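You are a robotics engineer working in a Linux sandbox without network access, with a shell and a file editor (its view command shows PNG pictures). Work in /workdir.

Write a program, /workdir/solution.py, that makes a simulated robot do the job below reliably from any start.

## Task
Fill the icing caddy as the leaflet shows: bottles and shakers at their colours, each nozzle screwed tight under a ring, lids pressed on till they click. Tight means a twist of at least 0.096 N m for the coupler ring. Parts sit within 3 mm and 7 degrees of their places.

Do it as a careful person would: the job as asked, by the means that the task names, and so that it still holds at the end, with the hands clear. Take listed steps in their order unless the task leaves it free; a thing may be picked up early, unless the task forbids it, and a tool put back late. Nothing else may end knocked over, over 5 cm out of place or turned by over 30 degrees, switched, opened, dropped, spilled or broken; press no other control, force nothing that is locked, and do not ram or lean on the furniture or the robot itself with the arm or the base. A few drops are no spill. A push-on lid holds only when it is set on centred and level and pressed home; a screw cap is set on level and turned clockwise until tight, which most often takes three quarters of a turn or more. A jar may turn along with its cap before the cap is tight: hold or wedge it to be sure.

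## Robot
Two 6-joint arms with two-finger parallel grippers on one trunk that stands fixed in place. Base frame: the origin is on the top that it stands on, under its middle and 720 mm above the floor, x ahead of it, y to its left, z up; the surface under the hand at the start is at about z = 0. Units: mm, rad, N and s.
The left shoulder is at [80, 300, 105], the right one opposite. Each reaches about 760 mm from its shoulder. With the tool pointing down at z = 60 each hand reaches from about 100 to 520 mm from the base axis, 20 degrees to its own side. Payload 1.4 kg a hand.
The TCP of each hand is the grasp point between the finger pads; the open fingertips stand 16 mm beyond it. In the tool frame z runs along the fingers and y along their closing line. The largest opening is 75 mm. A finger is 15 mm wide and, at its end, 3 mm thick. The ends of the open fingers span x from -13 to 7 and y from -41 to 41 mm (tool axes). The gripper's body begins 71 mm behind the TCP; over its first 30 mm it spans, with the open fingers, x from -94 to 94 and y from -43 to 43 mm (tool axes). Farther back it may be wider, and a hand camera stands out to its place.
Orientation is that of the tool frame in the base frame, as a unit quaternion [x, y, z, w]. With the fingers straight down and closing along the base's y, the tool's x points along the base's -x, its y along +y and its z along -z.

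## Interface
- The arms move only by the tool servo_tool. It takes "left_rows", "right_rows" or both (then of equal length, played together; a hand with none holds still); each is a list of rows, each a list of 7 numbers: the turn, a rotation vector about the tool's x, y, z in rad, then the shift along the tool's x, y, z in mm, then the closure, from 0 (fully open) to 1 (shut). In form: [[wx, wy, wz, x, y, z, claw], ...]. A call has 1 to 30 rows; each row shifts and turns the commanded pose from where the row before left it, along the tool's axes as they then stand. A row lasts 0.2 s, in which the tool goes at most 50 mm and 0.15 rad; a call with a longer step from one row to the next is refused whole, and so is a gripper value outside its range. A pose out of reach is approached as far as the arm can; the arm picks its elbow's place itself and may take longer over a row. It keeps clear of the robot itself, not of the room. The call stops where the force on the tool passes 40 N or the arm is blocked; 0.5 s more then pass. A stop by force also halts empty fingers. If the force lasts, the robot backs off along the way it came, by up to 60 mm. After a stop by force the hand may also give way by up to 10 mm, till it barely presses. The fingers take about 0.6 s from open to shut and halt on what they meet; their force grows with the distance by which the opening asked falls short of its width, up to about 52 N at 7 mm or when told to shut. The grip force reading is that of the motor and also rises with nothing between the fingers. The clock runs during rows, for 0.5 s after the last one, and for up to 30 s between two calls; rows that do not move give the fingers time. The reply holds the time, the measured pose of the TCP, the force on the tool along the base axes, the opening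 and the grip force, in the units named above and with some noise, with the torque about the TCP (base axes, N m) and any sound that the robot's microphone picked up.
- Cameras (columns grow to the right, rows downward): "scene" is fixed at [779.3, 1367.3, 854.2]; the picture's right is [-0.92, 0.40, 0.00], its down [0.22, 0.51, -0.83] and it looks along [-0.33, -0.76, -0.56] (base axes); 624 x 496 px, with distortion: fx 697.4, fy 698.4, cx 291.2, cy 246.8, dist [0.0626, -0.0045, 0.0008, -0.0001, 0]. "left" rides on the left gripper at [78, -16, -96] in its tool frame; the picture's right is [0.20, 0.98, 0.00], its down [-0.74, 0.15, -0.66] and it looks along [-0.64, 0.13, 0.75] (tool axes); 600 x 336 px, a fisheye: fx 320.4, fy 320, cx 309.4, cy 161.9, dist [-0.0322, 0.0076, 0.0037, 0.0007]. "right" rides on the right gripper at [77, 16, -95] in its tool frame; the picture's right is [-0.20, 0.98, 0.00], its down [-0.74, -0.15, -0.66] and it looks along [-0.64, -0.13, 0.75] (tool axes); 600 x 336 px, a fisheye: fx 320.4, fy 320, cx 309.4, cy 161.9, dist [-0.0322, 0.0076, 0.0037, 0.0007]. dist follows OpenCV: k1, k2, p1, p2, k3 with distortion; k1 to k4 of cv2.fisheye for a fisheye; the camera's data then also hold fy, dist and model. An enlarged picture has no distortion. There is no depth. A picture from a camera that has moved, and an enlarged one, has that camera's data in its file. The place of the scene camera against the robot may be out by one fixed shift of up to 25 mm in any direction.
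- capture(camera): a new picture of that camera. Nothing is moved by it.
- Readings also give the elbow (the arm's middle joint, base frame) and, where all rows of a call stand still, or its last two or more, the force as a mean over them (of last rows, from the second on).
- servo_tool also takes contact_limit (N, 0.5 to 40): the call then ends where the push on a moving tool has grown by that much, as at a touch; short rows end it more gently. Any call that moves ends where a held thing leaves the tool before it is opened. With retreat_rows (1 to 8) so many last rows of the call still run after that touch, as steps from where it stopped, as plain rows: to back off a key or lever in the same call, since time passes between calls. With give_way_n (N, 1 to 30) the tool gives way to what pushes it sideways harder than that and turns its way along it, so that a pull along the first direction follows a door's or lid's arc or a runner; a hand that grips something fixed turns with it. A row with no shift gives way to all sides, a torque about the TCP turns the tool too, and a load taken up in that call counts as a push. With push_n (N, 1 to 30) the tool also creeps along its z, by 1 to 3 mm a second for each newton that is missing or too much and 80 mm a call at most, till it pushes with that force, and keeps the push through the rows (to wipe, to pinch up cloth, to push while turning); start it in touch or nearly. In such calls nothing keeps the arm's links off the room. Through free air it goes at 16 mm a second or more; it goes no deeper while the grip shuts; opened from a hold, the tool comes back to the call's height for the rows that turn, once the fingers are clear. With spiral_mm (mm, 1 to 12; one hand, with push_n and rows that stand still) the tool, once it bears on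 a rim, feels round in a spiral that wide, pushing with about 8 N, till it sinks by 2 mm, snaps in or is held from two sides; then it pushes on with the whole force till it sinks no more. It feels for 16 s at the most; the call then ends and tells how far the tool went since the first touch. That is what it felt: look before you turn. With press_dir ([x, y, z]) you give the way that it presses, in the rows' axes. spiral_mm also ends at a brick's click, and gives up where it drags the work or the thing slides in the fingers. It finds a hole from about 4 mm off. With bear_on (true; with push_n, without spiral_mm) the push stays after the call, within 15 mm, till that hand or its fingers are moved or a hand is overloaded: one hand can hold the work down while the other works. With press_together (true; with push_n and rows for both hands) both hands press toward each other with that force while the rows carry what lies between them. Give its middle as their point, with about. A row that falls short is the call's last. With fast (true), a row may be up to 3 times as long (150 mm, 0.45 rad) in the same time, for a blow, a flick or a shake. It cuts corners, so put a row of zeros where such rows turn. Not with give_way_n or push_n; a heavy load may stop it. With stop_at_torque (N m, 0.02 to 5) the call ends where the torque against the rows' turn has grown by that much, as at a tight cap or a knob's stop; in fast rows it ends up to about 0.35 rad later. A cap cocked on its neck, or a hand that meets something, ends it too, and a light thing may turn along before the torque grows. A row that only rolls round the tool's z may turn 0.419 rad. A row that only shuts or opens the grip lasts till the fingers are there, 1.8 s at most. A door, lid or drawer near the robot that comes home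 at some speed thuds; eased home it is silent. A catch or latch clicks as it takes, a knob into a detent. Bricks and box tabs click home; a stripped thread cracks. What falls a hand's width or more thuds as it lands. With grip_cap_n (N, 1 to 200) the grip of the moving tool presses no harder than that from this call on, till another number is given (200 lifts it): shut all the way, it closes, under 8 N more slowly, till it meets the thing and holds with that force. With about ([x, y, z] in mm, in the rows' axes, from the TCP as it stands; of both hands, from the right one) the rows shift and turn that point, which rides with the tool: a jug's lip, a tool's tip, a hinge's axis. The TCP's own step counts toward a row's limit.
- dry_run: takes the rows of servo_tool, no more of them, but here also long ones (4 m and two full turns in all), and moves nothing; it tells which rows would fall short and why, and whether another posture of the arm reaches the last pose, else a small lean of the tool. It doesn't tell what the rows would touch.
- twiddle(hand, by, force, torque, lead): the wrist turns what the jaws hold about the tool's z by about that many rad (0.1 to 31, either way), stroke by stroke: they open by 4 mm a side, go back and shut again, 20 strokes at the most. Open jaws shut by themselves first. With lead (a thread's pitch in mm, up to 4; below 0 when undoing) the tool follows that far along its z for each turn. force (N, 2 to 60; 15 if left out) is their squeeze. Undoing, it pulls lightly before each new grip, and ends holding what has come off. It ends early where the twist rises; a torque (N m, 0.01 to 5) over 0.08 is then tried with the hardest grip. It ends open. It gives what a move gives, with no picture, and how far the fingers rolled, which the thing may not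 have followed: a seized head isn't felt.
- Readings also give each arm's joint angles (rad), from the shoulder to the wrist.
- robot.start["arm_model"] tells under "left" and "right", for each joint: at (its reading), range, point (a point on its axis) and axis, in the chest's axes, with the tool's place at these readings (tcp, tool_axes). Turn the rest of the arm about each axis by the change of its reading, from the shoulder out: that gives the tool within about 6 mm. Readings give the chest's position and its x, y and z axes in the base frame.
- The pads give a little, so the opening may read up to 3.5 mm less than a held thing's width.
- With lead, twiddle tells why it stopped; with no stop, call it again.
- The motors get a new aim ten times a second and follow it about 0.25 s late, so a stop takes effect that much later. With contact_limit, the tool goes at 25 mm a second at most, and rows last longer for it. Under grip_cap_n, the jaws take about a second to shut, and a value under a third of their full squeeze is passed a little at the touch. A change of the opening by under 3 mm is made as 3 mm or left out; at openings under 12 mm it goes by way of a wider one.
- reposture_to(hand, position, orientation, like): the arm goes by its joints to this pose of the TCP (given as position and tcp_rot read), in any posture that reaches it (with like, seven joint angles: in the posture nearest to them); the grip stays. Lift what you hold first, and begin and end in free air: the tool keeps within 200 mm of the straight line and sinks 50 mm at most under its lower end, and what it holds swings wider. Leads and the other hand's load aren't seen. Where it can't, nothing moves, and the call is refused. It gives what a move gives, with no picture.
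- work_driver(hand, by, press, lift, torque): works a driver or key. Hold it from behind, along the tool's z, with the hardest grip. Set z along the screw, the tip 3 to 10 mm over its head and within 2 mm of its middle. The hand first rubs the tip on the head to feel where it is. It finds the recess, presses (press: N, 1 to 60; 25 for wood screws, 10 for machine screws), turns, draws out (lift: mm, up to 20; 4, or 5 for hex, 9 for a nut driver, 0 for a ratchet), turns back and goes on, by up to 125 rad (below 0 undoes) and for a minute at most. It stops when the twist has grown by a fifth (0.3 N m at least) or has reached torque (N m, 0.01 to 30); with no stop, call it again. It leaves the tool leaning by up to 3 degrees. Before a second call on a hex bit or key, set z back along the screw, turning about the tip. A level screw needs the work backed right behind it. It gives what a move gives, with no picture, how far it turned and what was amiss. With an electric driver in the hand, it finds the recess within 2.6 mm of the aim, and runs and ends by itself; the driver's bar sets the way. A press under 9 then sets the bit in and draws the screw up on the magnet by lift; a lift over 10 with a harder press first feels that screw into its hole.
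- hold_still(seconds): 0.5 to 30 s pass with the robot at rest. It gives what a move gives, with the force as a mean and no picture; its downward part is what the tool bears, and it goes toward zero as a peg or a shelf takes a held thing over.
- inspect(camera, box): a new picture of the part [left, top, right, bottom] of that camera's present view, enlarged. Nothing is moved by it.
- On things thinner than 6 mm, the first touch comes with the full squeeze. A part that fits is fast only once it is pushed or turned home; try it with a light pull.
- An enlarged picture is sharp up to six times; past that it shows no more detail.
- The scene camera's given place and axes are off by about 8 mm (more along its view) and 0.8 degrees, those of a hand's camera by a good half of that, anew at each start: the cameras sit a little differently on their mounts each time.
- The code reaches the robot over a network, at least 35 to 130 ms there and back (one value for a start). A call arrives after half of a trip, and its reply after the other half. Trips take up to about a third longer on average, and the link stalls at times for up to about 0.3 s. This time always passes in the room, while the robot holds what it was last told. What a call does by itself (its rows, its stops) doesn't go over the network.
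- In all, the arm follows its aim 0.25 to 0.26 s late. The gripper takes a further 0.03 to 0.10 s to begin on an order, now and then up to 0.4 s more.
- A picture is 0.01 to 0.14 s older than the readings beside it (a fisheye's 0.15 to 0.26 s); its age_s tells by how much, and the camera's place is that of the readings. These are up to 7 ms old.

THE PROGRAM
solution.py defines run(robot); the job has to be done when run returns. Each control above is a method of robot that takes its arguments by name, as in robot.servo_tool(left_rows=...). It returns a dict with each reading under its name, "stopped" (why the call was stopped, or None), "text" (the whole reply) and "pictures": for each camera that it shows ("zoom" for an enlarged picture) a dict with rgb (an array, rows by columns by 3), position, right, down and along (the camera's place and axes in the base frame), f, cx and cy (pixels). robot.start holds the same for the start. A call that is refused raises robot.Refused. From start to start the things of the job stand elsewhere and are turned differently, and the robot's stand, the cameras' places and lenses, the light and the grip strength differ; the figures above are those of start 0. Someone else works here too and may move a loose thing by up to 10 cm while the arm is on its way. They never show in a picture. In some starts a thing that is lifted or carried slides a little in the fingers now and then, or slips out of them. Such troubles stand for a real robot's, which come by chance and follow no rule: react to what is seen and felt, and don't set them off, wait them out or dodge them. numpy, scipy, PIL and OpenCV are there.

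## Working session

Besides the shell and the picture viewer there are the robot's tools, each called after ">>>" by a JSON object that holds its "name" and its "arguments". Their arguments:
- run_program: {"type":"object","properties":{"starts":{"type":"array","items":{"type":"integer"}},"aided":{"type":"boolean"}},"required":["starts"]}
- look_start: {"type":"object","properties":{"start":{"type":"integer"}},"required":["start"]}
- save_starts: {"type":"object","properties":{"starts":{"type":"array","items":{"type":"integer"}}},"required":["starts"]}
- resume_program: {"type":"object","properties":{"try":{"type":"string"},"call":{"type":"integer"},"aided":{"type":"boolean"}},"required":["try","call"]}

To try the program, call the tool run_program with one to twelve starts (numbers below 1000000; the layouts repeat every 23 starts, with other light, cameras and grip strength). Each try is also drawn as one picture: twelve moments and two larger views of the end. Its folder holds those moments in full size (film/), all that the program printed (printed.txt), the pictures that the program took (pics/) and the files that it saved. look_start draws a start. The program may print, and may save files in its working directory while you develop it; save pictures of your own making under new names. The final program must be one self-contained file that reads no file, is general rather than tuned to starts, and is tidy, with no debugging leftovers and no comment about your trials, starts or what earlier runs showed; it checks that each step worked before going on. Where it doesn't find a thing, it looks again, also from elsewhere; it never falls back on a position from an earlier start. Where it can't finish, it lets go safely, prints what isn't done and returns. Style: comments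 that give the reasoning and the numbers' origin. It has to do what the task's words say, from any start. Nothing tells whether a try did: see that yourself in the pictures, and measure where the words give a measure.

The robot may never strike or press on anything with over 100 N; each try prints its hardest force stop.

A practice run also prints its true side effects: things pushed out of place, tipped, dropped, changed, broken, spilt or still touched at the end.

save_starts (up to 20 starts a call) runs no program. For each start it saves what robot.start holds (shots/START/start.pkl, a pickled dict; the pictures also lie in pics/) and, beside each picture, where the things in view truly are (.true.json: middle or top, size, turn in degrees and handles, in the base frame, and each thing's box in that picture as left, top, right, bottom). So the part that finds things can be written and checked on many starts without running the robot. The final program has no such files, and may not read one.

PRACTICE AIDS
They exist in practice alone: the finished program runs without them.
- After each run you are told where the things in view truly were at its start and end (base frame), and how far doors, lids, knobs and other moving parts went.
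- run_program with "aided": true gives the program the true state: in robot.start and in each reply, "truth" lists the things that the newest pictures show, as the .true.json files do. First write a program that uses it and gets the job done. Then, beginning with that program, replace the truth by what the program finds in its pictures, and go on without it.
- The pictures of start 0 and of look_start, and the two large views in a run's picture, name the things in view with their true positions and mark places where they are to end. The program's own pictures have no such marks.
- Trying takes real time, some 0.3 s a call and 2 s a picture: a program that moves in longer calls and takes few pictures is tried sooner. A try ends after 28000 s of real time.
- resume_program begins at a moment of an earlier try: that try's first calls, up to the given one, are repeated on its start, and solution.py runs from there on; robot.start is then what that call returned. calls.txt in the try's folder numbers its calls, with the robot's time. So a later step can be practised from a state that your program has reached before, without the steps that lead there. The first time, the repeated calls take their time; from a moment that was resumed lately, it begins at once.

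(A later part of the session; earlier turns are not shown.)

```bash
cd /workdir && cat src/h_job.py
```

```text
# ---------------------------------------------------------------------------------------------
# The job
# ---------------------------------------------------------------------------------------------
class Place:
    """Where a part is set on: at a point of the caddy, or of the part in the first of the places
    that it needs filled.

    entry is how far above that seat the part could catch on a rim, clear how far above it the
    part passes over everything there, and sink how much farther it is screwed or pressed down.
    """

    def __init__(self, name, kind, needs, at, entry, clear=0.0, sink=0.0, label=None):
        self.name, self.kind, self.needs, self.at = name, kind, needs, at
        self.entry, self.clear, self.sink, self.label = entry, max(entry, clear), sink, label
        self.part, self.done, self.attempts = None, False, 0

    def support(self, world):
        return self.needs[0].part if self.needs else world.caddy

    def seat(self, world):
        return world.pose(self.support(world)) @ pose(p=self.at)

    def stack(self, world):
        """The things that show where the place is, from the bottom up. The caddy lies too far
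        under a bottle's neck to be in a close picture of it."""
        return [world.caddy] * (self.kind not in (NOZZLES, RINGS)) + [p.part for p in self.needs]

    def surroundings(self, world):
        """Points round the place, enough for a picture to show the stack."""
        middle = apply(self.seat(world), UP * self.entry)
        if self.kind in (NOZZLES, RINGS):
            return circle(25, middle, 8)[0]
        return circle(45, np.r_[middle[:2], MAT.height + CADDY.height], 8)[0]

    def filled(self):
        """Whether the part is where it is to end, by the task's 3 mm and 7 degrees."""
        return (norm(self.part.local[:3, 3] - self.at + UP * self.sink) < 3
                and lean(self.part.local) < 7 * DEG)


def leaflet():
    """The places, step by step as the leaflet has them. The heights follow from the parts'
    shapes; those at which a ring meets its thread and a lid its catch were measured."""
    depth = CADDY.height - CADDY.floor
    # The names only serve the report; parts are matched to the labels' colours as they are seen.
    colours = "pink", "blue", "green", "orange", "red", "purple", "brown"
    bottles = [Place(f"{colours[i]} bottle", BOTTLES, [], at - UP * depth, depth, label=i)
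               for i, at in enumerate(CADDY.squares)]
    shakers = [Place(f"{colours[i]} shaker", SHAKERS, [], at - UP * depth, depth, label=i)
               for i, at in enumerate(CADDY.rounds, len(bottles))]
    nozzles = [Place(f"nozzle of the {b.name}", NOZZLES, [b], UP * 78, 8) for b in bottles]
    rings = [Place(f"ring of the {b.name}", RINGS, [b, nozzle], UP * 75.5, 8, clear=34.5, sink=7)
             for b, nozzle in zip(bottles, nozzles)]
    lids = [Place(f"lid of the {s.name}", LIDS, [s], UP * 45.5, 6.5, sink=1) for s in shakers]
    return [bottles, nozzles, rings, shakers, lids]


class Hand:
    """What the hand does with a part."""

    SQUEEZE = 25  # N: holds any part well, and is half of what the fingers can do
    TWIST = 0.15  # N m: the 0.096 asked for, and a margin for the friction in the reading
    RING_GRIP = 32  # N: the pads slip on a ring at about 0.008 N m for each newton
    THREAD = 2.3  # mm a turn: a ring sinks by 7 mm in three turns

    def __init__(self, eyes, planner):
        self.eyes, self.planner, self.pilot = eyes, planner, eyes.pilot
        self.world, self.arm = eyes.world, eyes.world.arm
        self.band = None  # by which the last part was taken

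    def find_again(self, thing, *others, also=()):
        """Look at a part that the hand has come to; someone may have moved it meanwhile."""
        if all(self.eyes.look(*others, thing, also=also)[-1] is False for _ in range(2)):
            if not thing.parent:
                self.world.lose(thing)
            raise Trouble(f"a {thing.kind.name} is no longer where it was")

    def line_up(self, thing, wanted, depth, *others, also=()):
        """Check that the fingertips stand at a part as wanted() has it, and mend that. The pads
        are 12 mm wide, so 2 mm aside do no harm; depth is how much too low they may be. A part
        that stands can well be gripped a little higher."""
        world, tips = self.world, UP * Gripper.TIP
        height = 3 if lean(world.pose(thing)) < 0.7 else 1.5
        for patience in (1, 1, 1.3, 1.7):
            world.loosen(thing, spread(0, 0, 0.5, 0.7))
            self.find_again(thing, *others, also=also)
            miss = apply(world.pose(world.hand), tips) - apply(wanted(), tips)
            log("pickmiss", step_between(wanted(), world.pose(world.hand)))
            if norm(miss[:2]) < 2.2 * patience and -depth < miss[2] / patience < height:
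                return
            self.pilot.settle(wanted(), 5)
        raise Trouble(f"the fingers cannot be brought to a {thing.kind.name}")

    def approach(self, thing, tool, opening, rise):
        """Come down on a part from so high above, to a tool pose planned for where it was seen."""
        world, pilot, planned = self.world, self.pilot, self.world.pose(thing)

        def wanted():
            T = world.pose(thing)
            if thing.kind is not BOTTLES:  # a round part's spin means nothing
                T = pose(turn_onto(planned[:3, 2], T[:3, 2]) @ planned[:3, :3], T[:3, 3])
            return T @ inverse(planned) @ tool

        pilot.travel(pilot.reach(shifted(tool, UP * rise)), opening)
        if not thing.parent:
            world.loosen(thing, spread(0, 2, 2, 0))
        self.find_again(thing)
        pilot.straight(shifted(wanted(), UP * (rise - 12)), 0.3)
        pilot.straight(wanted(), 0.2)
        self.line_up(thing, wanted, 1.5)

    def pick(self, thing, band, tool):
        world, arm = self.world, self.arm
        self.band = band
        self.approach(thing, tool, band.opening, self.rise_over(thing, tool))
        arm.grip(1.0, grip_cap_n=self.SQUEEZE)
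        log("grip", arm.reply)
        if abs(arm.opening - band.width) > 5:
            self.let_go()
            world.lose(thing)
            raise Trouble(f"the fingers missed a {thing.kind.name}")
        # The pads centre the part between them and turn it square to them.
        held = world.relative(thing, world.hand)[0]
        pad = apply(inverse(held), UP * (Gripper.TIP - 5))[2] * UP
        R = turn_onto(held[:3, 2], unit(held[:3, 2] * [1, 0, 1])) @ held[:3, :3]
        if len(band.tools[0]) == 4:
            R = R @ about(2, wrap(bearing(R[1]), np.pi / 2))
        world.put(thing, pose(R, apply(held, pad) * [1, 0, 1] - R @ pad),
                  np.diag(np.square([0.6 * DEG, 2 * DEG, 1 * DEG, 1.2, 0.3, 1.0])), world.hand)
        world.held = thing
        self.pilot.rise(20, 0.25)
        with contextlib.suppress(Trouble):  # a nozzle may be as dark as the fingers; it is seen later
            self.check_hold()

    def check_hold(self, *others, also=()):
        """See how the part sits in the fingers; it may have slid along the pads, pivoted or spun.
        Tells what the same picture shows of the other things. The opening shows that the part is
        there, so after the widest search the best fit is taken even if it is poor."""
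        thing, eyes = self.world.held, self.eyes
        across = np.array([0, 1, 0])
        pivot = 2 * DEG * np.r_[across, np.cross(across, thing.local[:3, 3] - UP * (Gripper.TIP - 5))]
        play = (in_axes(spread(spin=3), thing.local[:3, :3]) + np.outer(pivot, pivot)
                + np.diag(np.square([0.3 * DEG, 0, 0, 1, 0.05, 1])))
        view = eyes.close_view([thing, *others], also)
        for slid, enough in ((0.3, eyes.SEEN), (3, eyes.FAINT), (6, 0.22)):
            self.world.loosen(thing, slid ** 2 * play)
            if eyes.refit(view, thing, enough=enough):
                return eyes.look(*others, view=view)
        raise Trouble(f"the {thing.kind.name} is not to be seen in the fingers")

    def open(self):
        self.arm.grip(1 - self.band.opening / Arm.OPEN)

    def let_go(self):
        """Ease the push, and open."""
        self.arm.push(UP * 0)
        self.world.held = None
        self.open()

    def rise_over(self, thing, tool):
        """How far a tool has to rise for its fingertips to be well clear of a part."""
        top = apply(self.world.pose(thing), thing.shape.skin)[:, 2].max()
        return max(top + 15 - apply(tool, UP * Gripper.TIP)[2], 28)

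    def set_down(self, T):
        """Set the held part down on the mat, in a pose like T."""
        world, pilot, thing = self.world, self.pilot, self.world.held
        T = self.planner.delivery(thing, T, self.band, 0)
        pilot.travel(pilot.reach(shifted(T, UP * 22) @ inverse(thing.local)))
        with contextlib.suppress(Trouble):
            self.check_hold()
        pilot.straight(shifted(T, UP * 6) @ inverse(thing.local), 0.2)
        pilot.straight(shifted(T, UP * -2.5) @ inverse(thing.local), 0.1, learn=False)
        T, rise = world.pose(thing), self.rise_over(thing, world.pose(world.hand))
        log("down", T)
        world.put(thing, *world.resting(thing.kind, righted(T) if lean(T) < 0.7 else T, 4))
        self.let_go()
        pilot.rise(rise)
        if self.eyes.look(thing) != [True]:
            world.lose(thing)

    def put_aside(self, *planned):
        """Set the held part down as planned, else wherever that can be done, if need be just as
        it is held."""
        thing = self.world.held
        poses = [T for T, _ in self.planner.halts(thing)]
        poses += [self.planner.as_held(thing, T) for T in poses[::len(poses) // 3]]
        for T in [*planned, *poses]:
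            try:
                return self.set_down(T)
            except Trouble:
                if not self.world.held:
                    raise
        raise Trouble(f"the {thing.kind.name} cannot be put down")

    def insert(self, place):
        """Bring the held part over its place, and lower it in; gives its spin there. Chamfers
        and the soft arm forgive about 2 mm; the last look has to show it well within that."""
        world, pilot, thing, aim = self.world, self.pilot, self.world.held, np.zeros(3)

        def tool(height):
            return shifted(place.seat(world), aim + UP * height) @ spin @ inverse(thing.local)

        def miss():
            return step_between(place.seat(world) @ spin, world.pose(thing))

        def look(*needed):
            """One thing of the stack shows where the place is; none that is needed may be gone."""
            world.loosen(place.support(world), spread(0.2 * bool(place.needs), 0.1, 0.2, 0))
            stack = place.stack(world)
            seen = dict(zip(stack, self.check_hold(*stack, also=[place.surroundings(world)])))
            if not any(seen.values()) or any(seen[need.part] is False for need in needed):
                raise Trouble(f"the place of the {place.name} is not as it should be")

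        if place.kind not in (NOZZLES, RINGS):  # so that it does not pivot where it meets a rim
            self.arm.grip(1.0, grip_cap_n=200)
        for attempt in range(3):
            spin = inverse(place.seat(world)) @ self.planner.delivery(
                thing, place.seat(world), self.band, place.entry + 3)
            pilot.travel(pilot.reach(tool(place.clear + 16)))
            look(*place.needs)
            if place.clear > place.entry:
                pilot.straight(tool(place.clear + 3), 0.2)
                pilot.straight(tool(place.entry + 14), 0.15)
            for near_enough in (1, 1, 1.2, 1.4, 1.6):
                pilot.settle(tool(place.entry + 5), 5)
                look()
                log("hover", miss())
                if norm(miss()[3:5] - aim[:2]) < near_enough:
                    break
            pilot.straight(tool(-4), 0.08, learn=False)
            self.check_hold()
            log("pushed", miss(), self.arm.reply)
            if miss()[5] < 3.2:
                return spin
            # The side that caught is raised. A cap has to go toward it, a peg away from it.
            raised = np.cross(UP, miss()[:3])
            aim += unit(raised) * min(norm(raised) / (3 * DEG), 1) * (1.5 if place.needs else -1.5)
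            if attempt:  # it may be the hand that meets something, so it is turned next time
                self.planner.failed.append(tool(0))
            pilot.rise(place.clear + 16 - miss()[5], 0.2)
            self.check_hold()
        raise Trouble(f"the {place.name} does not go in")

    def press(self, clicks):
        """Press down harder and harder till there is a click more than so many. The task gives
        30 N at most; the joints' friction takes a few."""
        for force in (14, 19, 23, 27, 33):
            if self.arm.clicks == clicks:
                self.arm.push(-UP * force)
                log("reply", self.arm.reply)
        return self.arm.clicks > clicks

    def screw(self, place):
        """Turn a ring that is on its thread, stroke by stroke, till the twist is there twice
        running. The robot's own twiddle opens the jaws too wide for the nozzles next to it."""
        world, pilot, ring, stops, turned = self.world, self.pilot, place.part, 0, 0.0
        grasp = self.band.tools[0, 0]

        def tool(turn):
            """The hand straight over the ring, turned so far clockwise."""
            R = world.pose(ring.parent)[:3, :3] @ about(2, -turn)
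            return pose(R, world.pose(ring)[:3, 3]) @ grasp

        def turn_now():
            """The hand's present turn, counted as the stroke's are."""
            turn = bearing(grasp[:3, 0]) - bearing(world.relative(world.hand, ring.parent)[0][:3, 0])
            expected = first + pilot.here()[5] - pilot.reach(tool(first))[5]
            return expected + wrap(turn - expected)

        def arc(start, end):
            return np.linspace(start, end, int(abs(end - start) / 0.15) + 2)[1:]

        while stops < 2 and turned < 2 * place.sink / self.THREAD * 2 * np.pi:
            first, last = self.planner.stroke(ring, tool)
            pilot.straight(tool(turn_now()), 0.2)
            pilot.along([tool(turn) for turn in arc(turn_now(), first)], 0.9)
            self.line_up(ring, lambda: tool(first), 2.5, ring.parent, also=[place.surroundings(world)])
            log("ring", ring.local[:3, 3], first, last - first)
            self.arm.grip(1.0, grip_cap_n=self.RING_GRIP)
            if ring.local[2, 3] > place.at[2] - 1:  # the thread takes only under a push
                self.arm.push(-UP * 10)
                self.arm.push(UP * 0)
            start = turn_now()
            pilot.along([shifted(tool(turn), -UP * (turn - start) / (2 * np.pi) * self.THREAD)
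                         for turn in arc(start, last)], 0.8, learn=False, stop_at_torque=self.TWIST)
            reply, rolled = self.arm.reply, turn_now() - start
            turned += max(rolled, 0.5)
            log("reply", reply)
            log("rolled", rolled, turned)
            self.open()
            sunk = min(rolled / (2 * np.pi) * self.THREAD, ring.local[2, 3] - place.at[2] + place.sink)
            world.put(ring, shifted(ring.local, -UP * sunk), spread(1, 1, 0.5, 1), ring.parent)
            world.loosen(ring.parent, spread(0.7, 1, 0.4, 0))
            stops = (stops * (rolled < 0.4) + 1) * bool(reply["stopped"])
        return stops == 2

    def fit(self, place):
        """Put the held part in its place and make it fast."""
        world, thing, clicks = self.world, self.world.held, self.arm.clicks
        spin = self.insert(place)
        fast = place.kind is not LIDS or self.press(clicks)
        world.put(thing, pose(p=place.at) @ spin, spread(1.5, 2, 0.8, 1.5), place.support(world))
        place.part = thing
        self.let_go()
        self.leave(place, self.screw(place) if place.kind is RINGS else fast)

    def fasten(self, place):
        """Come back to a ring that is not tight, or press a lid on with the shut fingertips."""
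        thing, clicks, self.band = place.part, self.arm.clicks, place.kind.bands[0]
        _, tools, costs = self.planner.grasps(thing, self.world.pose(thing), held=True)[0]
        tool = tools[costs.argmin()]
        if place.kind is RINGS:
            self.approach(thing, tool, self.band.opening, 50)
            self.leave(place, self.screw(place))
        else:
            top = apply(self.world.pose(thing), UP * (LID.height + 2))
            self.approach(thing, shifted(tool, top - apply(tool, UP * Gripper.TIP)), 0, 25)
            self.leave(place, self.press(clicks))

    def leave(self, place, fast):
        """Rise from a part that was put in its place, and see how it sits."""
        world, thing = self.world, place.part
        self.pilot.rise(self.rise_over(thing, world.pose(world.hand)) + place.clear - place.entry)
        seen = self.eyes.look(*place.stack(world), thing, also=[place.surroundings(world)])
        log("placed", seen, step_between(pose(p=place.at - UP * place.sink), thing.local))
        if not seen[-1]:
            world.loosen(thing, spread(4, 0, 1.5, 3))
        if not (seen[-1] and place.filled() or self.eyes.confirm(thing)):
            world.lose(thing)
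            raise Trouble(f"the {place.name} did not stay in its place")
        place.done = fast and place.filled()
        if not place.filled() and place.kind is not RINGS:  # it will be taken and set in again
            world.put(thing, world.pose(thing), spread(2, 2, 2, 2))
            place.part = None
        if not place.done:
            raise Trouble(f"the {place.name} does not sit right")


class Job:
    ATTEMPTS = 8  # moves for one place; a part that lies badly takes three without any mishap

    def __init__(self, robot):
        scene = robot.start["pictures"]["scene"]
        eye, along = np.array(scene["position"]), np.array(scene["along"])
        middle = eye - along * eye[2] / along[2]  # the scene camera is aimed at the work
        self.arm = Arm(robot, "left" if middle[1] > 0 else "right")
        self.world = World(self.arm, robot.start)
        self.room = Room(self.world, robot.start)
        self.pilot = Pilot(self.world, self.room)
        self.eyes, self.planner = Eyes(robot, self.pilot), Planner(self.pilot)
        self.hand = Hand(self.eyes, self.planner)
        self.steps = leaflet()
        self.places = sum(self.steps, [])

    def lookouts(self):
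        """Points of the table all round the arm, those ahead of the robot first."""
        base = self.arm.chain.base * [1, 1, 0]
        return [base + 340 * heading(b * DEG) for b in (-25, 0, -55, 30, 60, -85)]

    def begin(self):
        self.arm.follow(([[self.arm.q[0], -0.15, 1.5, 1.4, 0, 0]], 1))  # straight up and back
        self.eyes.look_at_fingers()
        self.eyes.find_caddy(self.lookouts())
        self.room.unknown = 110
        self.eyes.search(KINDS)
        self.eyes.find_leaflet()
        self.room.unknown = 0

    def open_places(self):
        """The places that can be worked on, of the earliest step that has any."""
        for place in self.places:
            if place.part not in self.world.things or not place.part.parent:
                place.part, place.done = None, False
        for step in self.steps:
            places = [place for place in step if not place.done and place.attempts < self.ATTEMPTS
                      and all(need.done for need in place.needs)]
            if places:
                return places
        return []

    def pairs(self, places):
        """The parts, loose or in the hand, that could go to these places, each with its place."""
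        parts = [part for part in self.world.all(places[0].kind)
                 if part.parent in (None, self.world.hand)]
        if places[0].label is None:
            return [(part, places[0]) for part in parts]
        empty = [place for place in self.places if place.kind is places[0].kind and not place.part]
        apart = [np.median(part.unlike, 0)[place.label] for part in parts for place in empty]
        log("colours", np.round(apart, 2).tolist())
        matches = zip(*linear_sum_assignment(np.reshape(apart, (len(parts), len(empty))) ** 2))
        return [(parts[i], empty[j]) for i, j in matches if empty[j] in places]

    def choose(self, pairs):
        """The easiest next move for one of these parts; None if there is none. Near the robot's
        own body a grasp with 5 mm to spare is sought first."""
        plans = []
        for halting, most, margins in ((False, 2 * Planner.HALT, [5]), (True, np.inf, [5, 0])):
            plans += [(*plan, *pair) for pair in pairs for plan in self.planner.plans(*pair, halting)]
            plans.sort(key=lambda plan: plan[0])
            for margin, (cost, *plan) in itertools.product(margins, plans[:50]):
                band, tool, _, part, _ = plan
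                tools = tool, shifted(tool, UP * self.hand.rise_over(part, tool))
                if cost < most and all(self.pilot.allowed(T, band.opening, margin) for T in tools):
                    log("plan", cost, plan)
                    return plan
        return None

    def advance(self, places):
        """Move one part on: into its place, to where it can be taken better, or fast."""
        world, kind = self.world, places[0].kind
        for place in places:
            if place.part:
                place.attempts += 2
                return self.hand.fasten(place)
        if world.lost is not None or not self.pairs(places):
            near, world.lost = world.lost, None
            self.eyes.search([kind], near)
        pairs = self.pairs(places)
        others = [thing for thing in world.loose() if thing.kind is not kind]
        in_the_way = [(other, place) for part, place in pairs for other in others
                      if norm(world.middle(other) - world.middle(part)) < 120]
        plan = self.choose(pairs) or self.choose(in_the_way)
        if not plan:
            for place in places:
                place.attempts += self.ATTEMPTS / 2
            for part in world.loose(kind):  # they may be wrongly seen, so they are sought anew
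                world.lose(part)
            raise Trouble(f"no {kind.name} is to be found within reach")
        band, tool, halt, part, place = plan
        place.attempts += 1
        self.planner.failed.append(tool)
        self.hand.pick(part, band, tool)
        self.planner.failed.pop()
        if halt is not None:
            self.hand.put_aside(halt)
        elif (part, place) in self.pairs(places):
            self.hand.fit(place)
        else:
            raise Trouble(f"a {kind.name} has another colour than it seemed to have from afar")

    def get_clear(self):
        """Rise from whatever the hand is at, and put down what it holds."""
        world, hand = self.world, self.hand
        if not world.held and hand.band and 10 < self.arm.opening < hand.band.width + 3:
            hand.let_go()
        with contextlib.suppress(Trouble):
            self.pilot.rise(45)
        with contextlib.suppress(Trouble):
            if world.held:
                hand.put_aside()
        if world.held:
            raise Trouble(f"a {world.held.kind.name} cannot be put down")
        tips = apply(world.pose(world.hand), UP * Gripper.TIP)
        with contextlib.suppress(Trouble):
            if tips[2] < BOTTLE.height + 20:  # a lost part may stand between them
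                self.pilot.rise(BOTTLE.height + 25 - tips[2])

    def check_caddy(self):
        """See that the caddy is where it was, and all that was put in is still there."""
        world, eyes, caddy = self.world, self.eyes, self.world.caddy
        world.loosen(caddy, spread(0, 1.5, 4, 0))
        self.pilot.lookout(caddy.local[:3, 3], 380)
        view = View(eyes.picture(apply(caddy.local, CADDY.border[0]), 0.08))
        if not eyes.refit(view, caddy):
            eyes.find_caddy([caddy.local[:3, 3], *self.lookouts()])
            view = View(eyes.picture(apply(caddy.local, CADDY.border[0]), 0.08))
        parts = [place.part for place in self.places if place.part in world.things]
        for part in [part for part in parts if eyes.refit(view, part, 0.3) is False]:
            if part in world.things and not eyes.confirm(part):
                print(f"a {part.kind.name} has left its place")
                world.lose(part)

    def work(self):
        """Go on while there is a place to work on. After any trouble, and at the end, the
        caddy is looked over."""
        while places := self.open_places():
            log("checkpoint")
            try:
                self.advance(places)
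                if not self.open_places():
                    self.check_caddy()
            except Exception as trouble:  # a refused call or a failed fit is got over likewise
                print(trouble)
                log("TROUBLE", trouble)
                self.get_clear()
                self.check_caddy()

    def finish(self):
        """Leave the hand empty, high and clear of everything."""
        if self.world.held:  # it could not be carried off, so it is lowered till it rests
            self.pilot.straight(self.planner.as_held(self.world.held, self.world.pose(self.world.held))
                                @ inverse(self.world.held.local), 0.1, learn=False, contact_limit=12)
            self.hand.let_go()
            self.pilot.rise(60)
        if self.world.caddy:
            self.pilot.lookout(self.world.caddy.local[:3, 3], 380)
```

```bash
cd /workdir && cat src/g_plan.py src/bb_kinds.py src/ef_pilot.py src/i_run.py
```

```text
# ---------------------------------------------------------------------------------------------
# How to take a part and where to set it down
# ---------------------------------------------------------------------------------------------
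def squared(kind, T):
    """The pose of a round part spun about its axis till its y is level."""
    if kind is BOTTLES or np.sin(lean(T)) < 0.05:
        return T
    return pose(about(2, bearing(T[:3, 2])) @ about(1, lean(T)), T[:3, 3])


class Planner:
    """A part goes straight to its place if one nearly upright grasp suits both ends. If it lies,
    or is too far off for that, it is first set down on the mat, more than once if need be."""

    HALT = 6.0  # what a halt on the mat costs, against the costs of poor grasps

    def __init__(self, pilot):
        self.pilot, self.world, self.room, self.chain = pilot, pilot.world, pilot.room, pilot.chain
        self.failed = []  # tool poses at which taking or placing a part did not work

    def costs(self, poses, balls, but, rise=0.0, held=False, lift=0.0):
        """How poor each tool pose is: infinite if it, or one so much higher, cannot be had.
        Once a part is held, the tool may lean a little to get there, and the gaps may be nil.
        Poses that would touch the table or the mat are raised, by lift at most."""
        q = self.chain.joints(poses)
        leeway = np.min([self.world.leeway(self.chain.joints(shifted(poses, UP * z)))
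                         for z in {0, rise}], 0)
        able = (leeway > 0.035 - 0.1 * held) & (poses[..., 2, 2] < -0.25)
        cost = np.full(able.shape, np.inf)
        if able.any():
            q, tools, leeway = q[able], poses[able], leeway[able]
            below, beside = self.room.gaps(q, balls, but)
            raised = np.clip(1.2 - below, 0, lift)
            poses[able, 2, 3] += raised
            below += raised
            risks = (8 * np.exp(-beside / 4) + 3 * np.exp(-below / 1.5)
                     + 6 * np.exp(self.room.cramp(q) / 10) + raised / 2
                     + 0.1 / np.maximum(leeway, 0.035) + 100 * np.maximum(0.035 - leeway, 0))
            for T in self.failed:
                risks += 10 * np.exp(-(norm(tools[:, :3, 3] - T[:3, 3]) / 30) ** 2
                                     - 5 * ((tools[:, :3, :3] - T[:3, :3]) ** 2).sum((1, 2)))
            awkward = 4 * (1 + tools[:, 2, 2]) + 6 * tools[:, 2, 1] ** 2 + 0.15 * q[:, 5] ** 2
            cost[able] = np.where(np.minimum(below, beside) > 0.4 - 2 * held, risks + awkward, np.inf)
        return cost

    def grasps(self, thing, T, rise=0.0, held=False):
        """For each band and pitch: the band, and the tool's poses and their costs at every spin,
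        were the part at T. One that stands may be gripped 5 mm higher than usual, one that lies 2."""
        rows, lift = [], 0 if held else 5 if lean(T) < 0.7 else 2
        for band in thing.kind.bands:
            tools = squared(thing.kind, T) @ band.tools
            costs = self.costs(tools, self.pilot.balls(band.opening), [thing], rise, held, lift)
            rows += zip(itertools.repeat(band), tools, costs)
        return rows

    def least(self, thing, T, rise=0.0):
        """The cost of the best spin for each band and pitch."""
        return np.array([costs.min() for _, _, costs in self.grasps(thing, T, rise)])

    def halts(self, thing):
        """Poses at which the part could be let go on the mat, each with the one that it comes
        to rest in. They lie in the open, in easy reach, and near the part."""
        world, kind = self.world, thing.kind
        spots = apply(world.mat.local, list(itertools.product(
            range(-345, 346, 15), range(-105, 76, 15), [MAT.height])))
        free = np.minimum(self.room.free(spots + UP * 8, [thing]), 90)
        out = spots - self.chain.base
        upright = self.chain.joints(
            pose(about(2, bearing(out.T) + np.pi / 2) @ about(1, np.pi), spots + UP * 60))
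        cost = (np.abs(norm(out) - 390) / 60 + 5 * (world.leeway(upright) < 0.05)
                - free / 15 + 50 * (free < 35) + norm(spots - world.middle(thing)) / 300)
        leans = [(0, 0)] + [(kind.rights, 0)] * int(lean(world.pose(thing)) > 0.1)
        if lean(world.pose(thing)) > 0.7:
            leans.append((kind.tilts[0],) * 2)
        for _ in range(3):
            spot = spots[cost.argmin()]
            cost += 60 * (norm(spots - spot) < 70)
            outward = bearing(spot - self.chain.base) / DEG
            for (tilt, rest), turn in itertools.product(leans, range(0, 360, 30)):
                if tilt or not turn:
                    poses = [laid(kind.shape, a, outward + turn) for a in (tilt, rest)]
                    yield [shifted(T, spot - apply(T, UP * kind.shape.height / 2) * [1, 1, 0])
                           for T in poses]

    def as_held(self, thing, near):
        """The held part's pose just over the mat near another pose, with the tool upright."""
        outward = bearing(near[:3, 3] - self.chain.base)
        tool = pose(about(2, outward) @ about(1, np.pi), near[:3, 3])
        lowest = min(apply(tool @ thing.local, thing.shape.skin)[:, 2].min(),
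                     tool[2, 3] - Gripper.TIP - 3)
        return shifted(tool, UP * (MAT.height - lowest)) @ thing.local

    def plans(self, thing, place, halting):
        """Every way to take a part: the cost to the end, the band, the tool's pose, the first halt.
        A part of another kind than the place's is only moved out of the way."""
        kind, T = thing.kind, self.world.pose(thing)
        pitches = np.abs(np.concatenate([band.pitches for band in kind.bands]))
        last = np.full(len(pitches), 0.0 if halting else np.inf)
        if kind is place.kind:
            # A lid that is held askew pivots in the fingers when it is pressed.
            upright = pitches < (8 if kind is LIDS else 15) * DEG
            upright[len(kind.bands[0].pitches):] = False
            last = np.where(upright, self.least(thing, place.seat(self.world), place.entry + 3)
                            + 3 * pitches, np.inf)
        after, stops, stances = last, [None] * len(last), [T]
        if halting:
            halts = list(self.halts(thing))
            put, take = (np.array([self.least(thing, at) for at in poses]) for poses in zip(*halts))
            onward = (take + last).min(1)  # the cost from each halt to the end
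            for _ in range(2):
                onward = np.minimum(onward, (take + (put + onward[:, None]).min(0)).min(1) + self.HALT)
            total = put + onward[:, None] + self.HALT
            after, stops = total.min(0), [halts[i][0] for i in total.argmin(0)]
            if 0.1 < lean(T) < 0.7:  # it leans on the mat's edge, and may be gripped as if it stood
                stances.append(shifted(righted(T), 8 * (T[:3, 2] - UP)))
        return [(cost + rest, band, tool, stop) for stance in stances
                for (band, tools, costs), rest, stop in zip(self.grasps(thing, stance), after, stops)
                for tool, cost in zip(tools, costs) if np.isfinite(cost + rest)]

    def stroke(self, ring, tool):
        """The first and last turn of the longest stroke for which tool(turn) has room. Where
        there is hardly any, the wrist's last stretch of roll is taken, as it needs least reach."""
        turns = np.arange(-36, 36) * 5 * DEG
        tools = np.array([tool(turn) for turn in turns])
        q = self.chain.joints(tools)
        order = np.argsort(np.nan_to_num(q[:, 5], nan=9))
        turns, q = np.unwrap(turns[order]), q[order]
        able = self.world.leeway(q) > 0.05
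        balls = self.pilot.balls(ring.kind.bands[0].opening)
        able[able] = self.room.gaps(q[able], balls, [ring, ring.parent])[1] > 5
        runs = [list(run) for room, run in itertools.groupby(range(len(able)), able.__getitem__)
                if room]
        run = max(runs, key=len, default=[])
        if len(run) < 8:
            run = np.flatnonzero((q[:, 5] > 1.2) & (self.world.leeways(q)[:, 5] > 0.05))
        return turns[run[0]], turns[run[-1]]

    def delivery(self, thing, T, band, rise):
        """The held part's pose like T but for a spin about its axis, whichever suits the arm."""
        count = 4 if thing.kind is BOTTLES and (rise or lean(T) > 0.7) else 72
        poses = T @ pose(about(2, np.arange(count) * 2 * np.pi / count))
        cost = self.costs(poses @ inverse(thing.local), self.pilot.balls(band.opening),
                          [thing], rise, True)
        if np.isinf(cost.min()):
            raise Trouble(f"the {thing.kind.name} cannot be put there as it is held")
        return poses[cost.argmin()]
def laid(shape, tilt, turn):
    """The pose of a shape that leans by tilt toward the bearing turn (degrees) and touches z = 0."""
    T = pose(about(2, turn * DEG) @ about(1, tilt * DEG))
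    return shifted(T, -UP * apply(T, shape.skin)[:, 2].min())


class Band:
    """A belt round a part by which it is held, from the height low up.

    tools holds the tool's poses in the part's frame, by pitch and by spin about the part's axis.
    At a pitch of 0 the fingers point along that axis; at a positive one the camera is uppermost.
    """

    def __init__(self, width, low, bite, pitches, spins=24):
        self.width, self.pitches = width, np.array(pitches) * DEG
        self.opening = width + 12  # 6 mm a side is three times the arm's usual miss
        # The axis crosses the pads bite mm behind their ends, which are 12.6 mm wide.
        middle = low + np.maximum(bite * np.cos(self.pitches), 0) + 6.3 * np.abs(np.sin(self.pitches))
        R = about(1, np.pi + self.pitches)
        tools = pose(R, middle[:, None] * UP - R @ [0.5, 0, Gripper.TIP - bite])
        self.tools = pose(about(2, np.arange(spins) * 2 * np.pi / spins)) @ tools[:, None]


class Kind:
    """A kind of part: how many there are, how one may rest, and where it is held."""

    def __init__(self, name, shape, count, paint, bands, tilts, rights, turns=(0,)):
        self.name, self.shape, self.count, self.bands = name, shape, count, bands
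        # Points that show its colour, given as a radius and heights.
        self.paint = np.vstack([circle(paint[0], UP * z, 16)[0] for z in paint[1:]])
        self.tilts = tilts  # the leans at which it rests when it does not stand, in degrees
        self.rights = rights  # let go at this lean, half of that at which it tips, it stands up
        self.standing = [laid(shape, 0, turn) for turn in turns]
        self.fallen = [[laid(shape, tilt, turn) for turn in range(0, 360, 15 if tilt < 180 else 360)]
                       for tilt in tilts]


PITCHES = [0] + [side * p for p in (7, 14, *range(21, 120, 7)) for side in (-1, 1)]
BOTTLES = Kind("bottle", BOTTLE, 4, (17, 28, 40, 52),
               [Band(40, 38, 12, PITCHES, 4), Band(24.6, 64.5, 6, range(-70, 30, 7))],
               [90], 8, range(0, 90, 15))
NOZZLES = Kind("nozzle", NOZZLE, 4, (3, 20), [Band(19.5, 3.8, 4.5, PITCHES)], [104.5], 25)
RINGS = Kind("ring", RING, 4, (14, 13), [Band(34.1, 2.5, 5, PITCHES + [140, -140])], [90, 180], 25)
SHAKERS = Kind("shaker", SHAKER, 3, (8, 16, 24, 52), [Band(32, 26, 6, PITCHES)], [90], 8)
LIDS = Kind("lid", LID, 3, (12, 11), [Band(34.5, 2, 5, PITCHES + [140, -140])], [90, 180], 25, (0, 22))
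KINDS = (BOTTLES, NOZZLES, RINGS, SHAKERS, LIDS)
class Trouble(Exception):
    """A step did not work out; the text tells how."""


class Pilot:
    """Brings the hand to true poses, by clear ways."""

    def __init__(self, world, room):
        self.world, self.room, self.arm, self.chain = world, room, world.arm, world.chain

    def balls(self, opening, load=None, sparse=1):
        """The hand's balls, and those of a load given as a shape and its pose in the hand."""
        balls = Gripper(opening).balls(self.world.camera.local[:3, 3])
        if load:
            skin = apply(load[1], load[0].skin[::3])
            balls = np.vstack([balls, np.c_[skin, np.zeros(len(skin))]])
        return balls[(balls[:, 3] > 0) | (np.arange(len(balls)) % sparse == 0)]

    def here(self):
        return self.world.true_joints(self.arm.q)

    def reach(self, T):
        """The posture for a tool pose. The wrist cannot bend down far enough when it is high or
        far out; then the tool leans outward about the fingertips, as little as will do."""
        tips = apply(T, UP * Gripper.TIP)
        swing = about(2, bearing(tips - self.chain.base))
        R = swing @ about(1, -np.arange(0, 30, 0.25) * DEG) @ swing.T @ T[:3, :3]
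        postures = self.chain.joints(pose(R, tips - R[..., 2] * Gripper.TIP))
        able = self.world.leeway(postures) > 0.025
        if not able.any():
            raise Trouble("a pose is out of reach")
        return postures[able.argmax()]

    def allowed(self, T, opening, margin):
        """Whether the robot lets the tool come to a pose, or one so much nearer the arm's column.
        It is asked only where that is cramped."""
        try:
            q = self.reach(shifted(T, margin * unit((self.chain.base - T[:3, 3]) * [1, 1, 0])))
        except Trouble:
            return False
        return self.room.cramp(q) < -45 or self.arm.clear_of_itself(self.world.motor_joints(q), opening)

    def move(self, *legs, **options):
        """Follow legs as the arm does, and notice if the load has been lost."""
        arrived = self.arm.follow(*legs, **options)
        log("move", self.arm.reply, legs[-1][0][-1])
        held = self.world.held
        if held and (self.arm.opening < 10 or "left the tool" in str(self.arm.reply["stopped"])):
            self.world.lose(held)
            raise Trouble(f"a {held.kind.name} slipped out of the fingers")
        return arrived

    def along(self, tools, pace, **options):
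        """Take the tool through these poses, allowing for each joint's play where it turns about."""
        play, last, path = self.arm.play, self.here(), []
        for q in map(self.reach, tools):
            play, last = np.clip(play + 2 * (q - last) / Arm.BACKLASH, -1, 1), q
            path.append(self.world.motor_joints(q, play))
        return self.move((path, pace), **options)

    def straight(self, goal, pace, **options):
        start = self.world.pose(self.world.hand)
        step = step_between(start, goal)
        shares = np.linspace(0, 1, int(norm(step[3:]) / 12) + 2)[1:]
        return self.along([stepped(start, share * step) for share in shares], pace, **options)

    def rise(self, height, pace=0.3):
        return self.straight(shifted(self.world.pose(self.world.hand), UP * height), pace)

    def settle(self, goal, rise):
        """Come down on a pose with care. Each joint first draws back by more than its play, so
        that it comes in as it did the last time, and as it will go on."""
        q, above = self.reach(goal), self.reach(shifted(goal, UP * rise))
        way = np.where(np.abs(q - above) > 2e-4 * rise, np.sign(q - above), 1)
        above -= way * np.maximum(Arm.BACKLASH + 0.003 - np.abs(q - above), 0)
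        return self.move(([self.world.motor_joints(above, way)], 0.3),
                         ([self.world.motor_joints(q, way)], 0.1))

    def travel(self, goal, opening=None):
        """Go to a posture, and set the opening there. A load is carried low, so that a slip is
        only a short fall."""
        held = self.world.held
        balls = self.balls(max(self.arm.opening, opening or 0), held and (held.shape, held.local), 3)
        path, gap = self.room.route(self.here(), goal, balls, 20 if held else 110)
        log("route", len(path), gap)
        if gap < -3:
            raise Trouble("there is no clear way")
        if not self.move(([self.world.motor_joints(q) for q in path], 0.6 if held else 0.9)):
            raise Trouble("the arm met something on its way")
        if opening is not None and abs(opening - self.arm.opening) > 2:
            self.arm.grip(1 - opening / Arm.OPEN)

    def lookout(self, point, distance, turn=0.0):
        """Go to where the camera sees a point from about this distance, as steeply as may be,
        in the middle of a half of its view; the shut gripper stands between the halves. With
        turn, a view along that bearing is liked better."""
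        world = self.world
        zenith, azimuth, spin, far, aside = (a.ravel() for a in np.meshgrid(
            np.arange(8, 60, 12) * DEG, np.arange(16) * np.pi / 8, np.arange(16) * np.pi / 8,
            distance * np.array([0.55, 0.75, 1, 1.3]), [-0.48, 0.48]))
        R = about(2, azimuth) @ about(1, np.pi - zenith) @ about(2, spin)
        camera = pose(R @ about(1, aside) @ about(0, -0.1), point - R[..., 2] * far[:, None])
        tools = camera @ inverse(world.camera.local)
        q = self.chain.joints(tools)
        cost = ((zenith / 0.5) ** 2 + 3 * np.abs(np.log(far / distance)) + 0.3 * norm(q - self.here())
                + 3 * np.maximum(1.1 - q[:, 2], 0))  # a stretched arm sways, and is less well known
        if turn:
            cost -= 2 * np.sin(zenith) * np.cos(azimuth - turn)
        able = (world.leeway(q) > 0.07) & (tools[:, 2, 3] > self.room.unknown + 50)
        q = q[able][np.argsort(cost[able])[:200]]
        clear = np.minimum(*self.room.gaps(q, self.balls(0, sparse=3))) > 25
        for goal in q[clear & (self.room.cramp(q) < -15)][::8][:3]:
            with contextlib.suppress(Trouble):
                self.travel(goal, 0)
                return True
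        return False
def run(robot):
    job = Job(robot)
    try:
        job.begin()
        job.work()
    except Exception as trouble:  # whatever went wrong, the hand is to be left empty and clear
        print(trouble)
    try:
        job.finish()
    except (Trouble, robot.Refused) as trouble:
        print(trouble)
    undone = [place.name for place in job.places if not (place.done and place.part in job.world.things)]
    print("Not done: " + ", ".join(undone) if undone else "The caddy is filled.")
```

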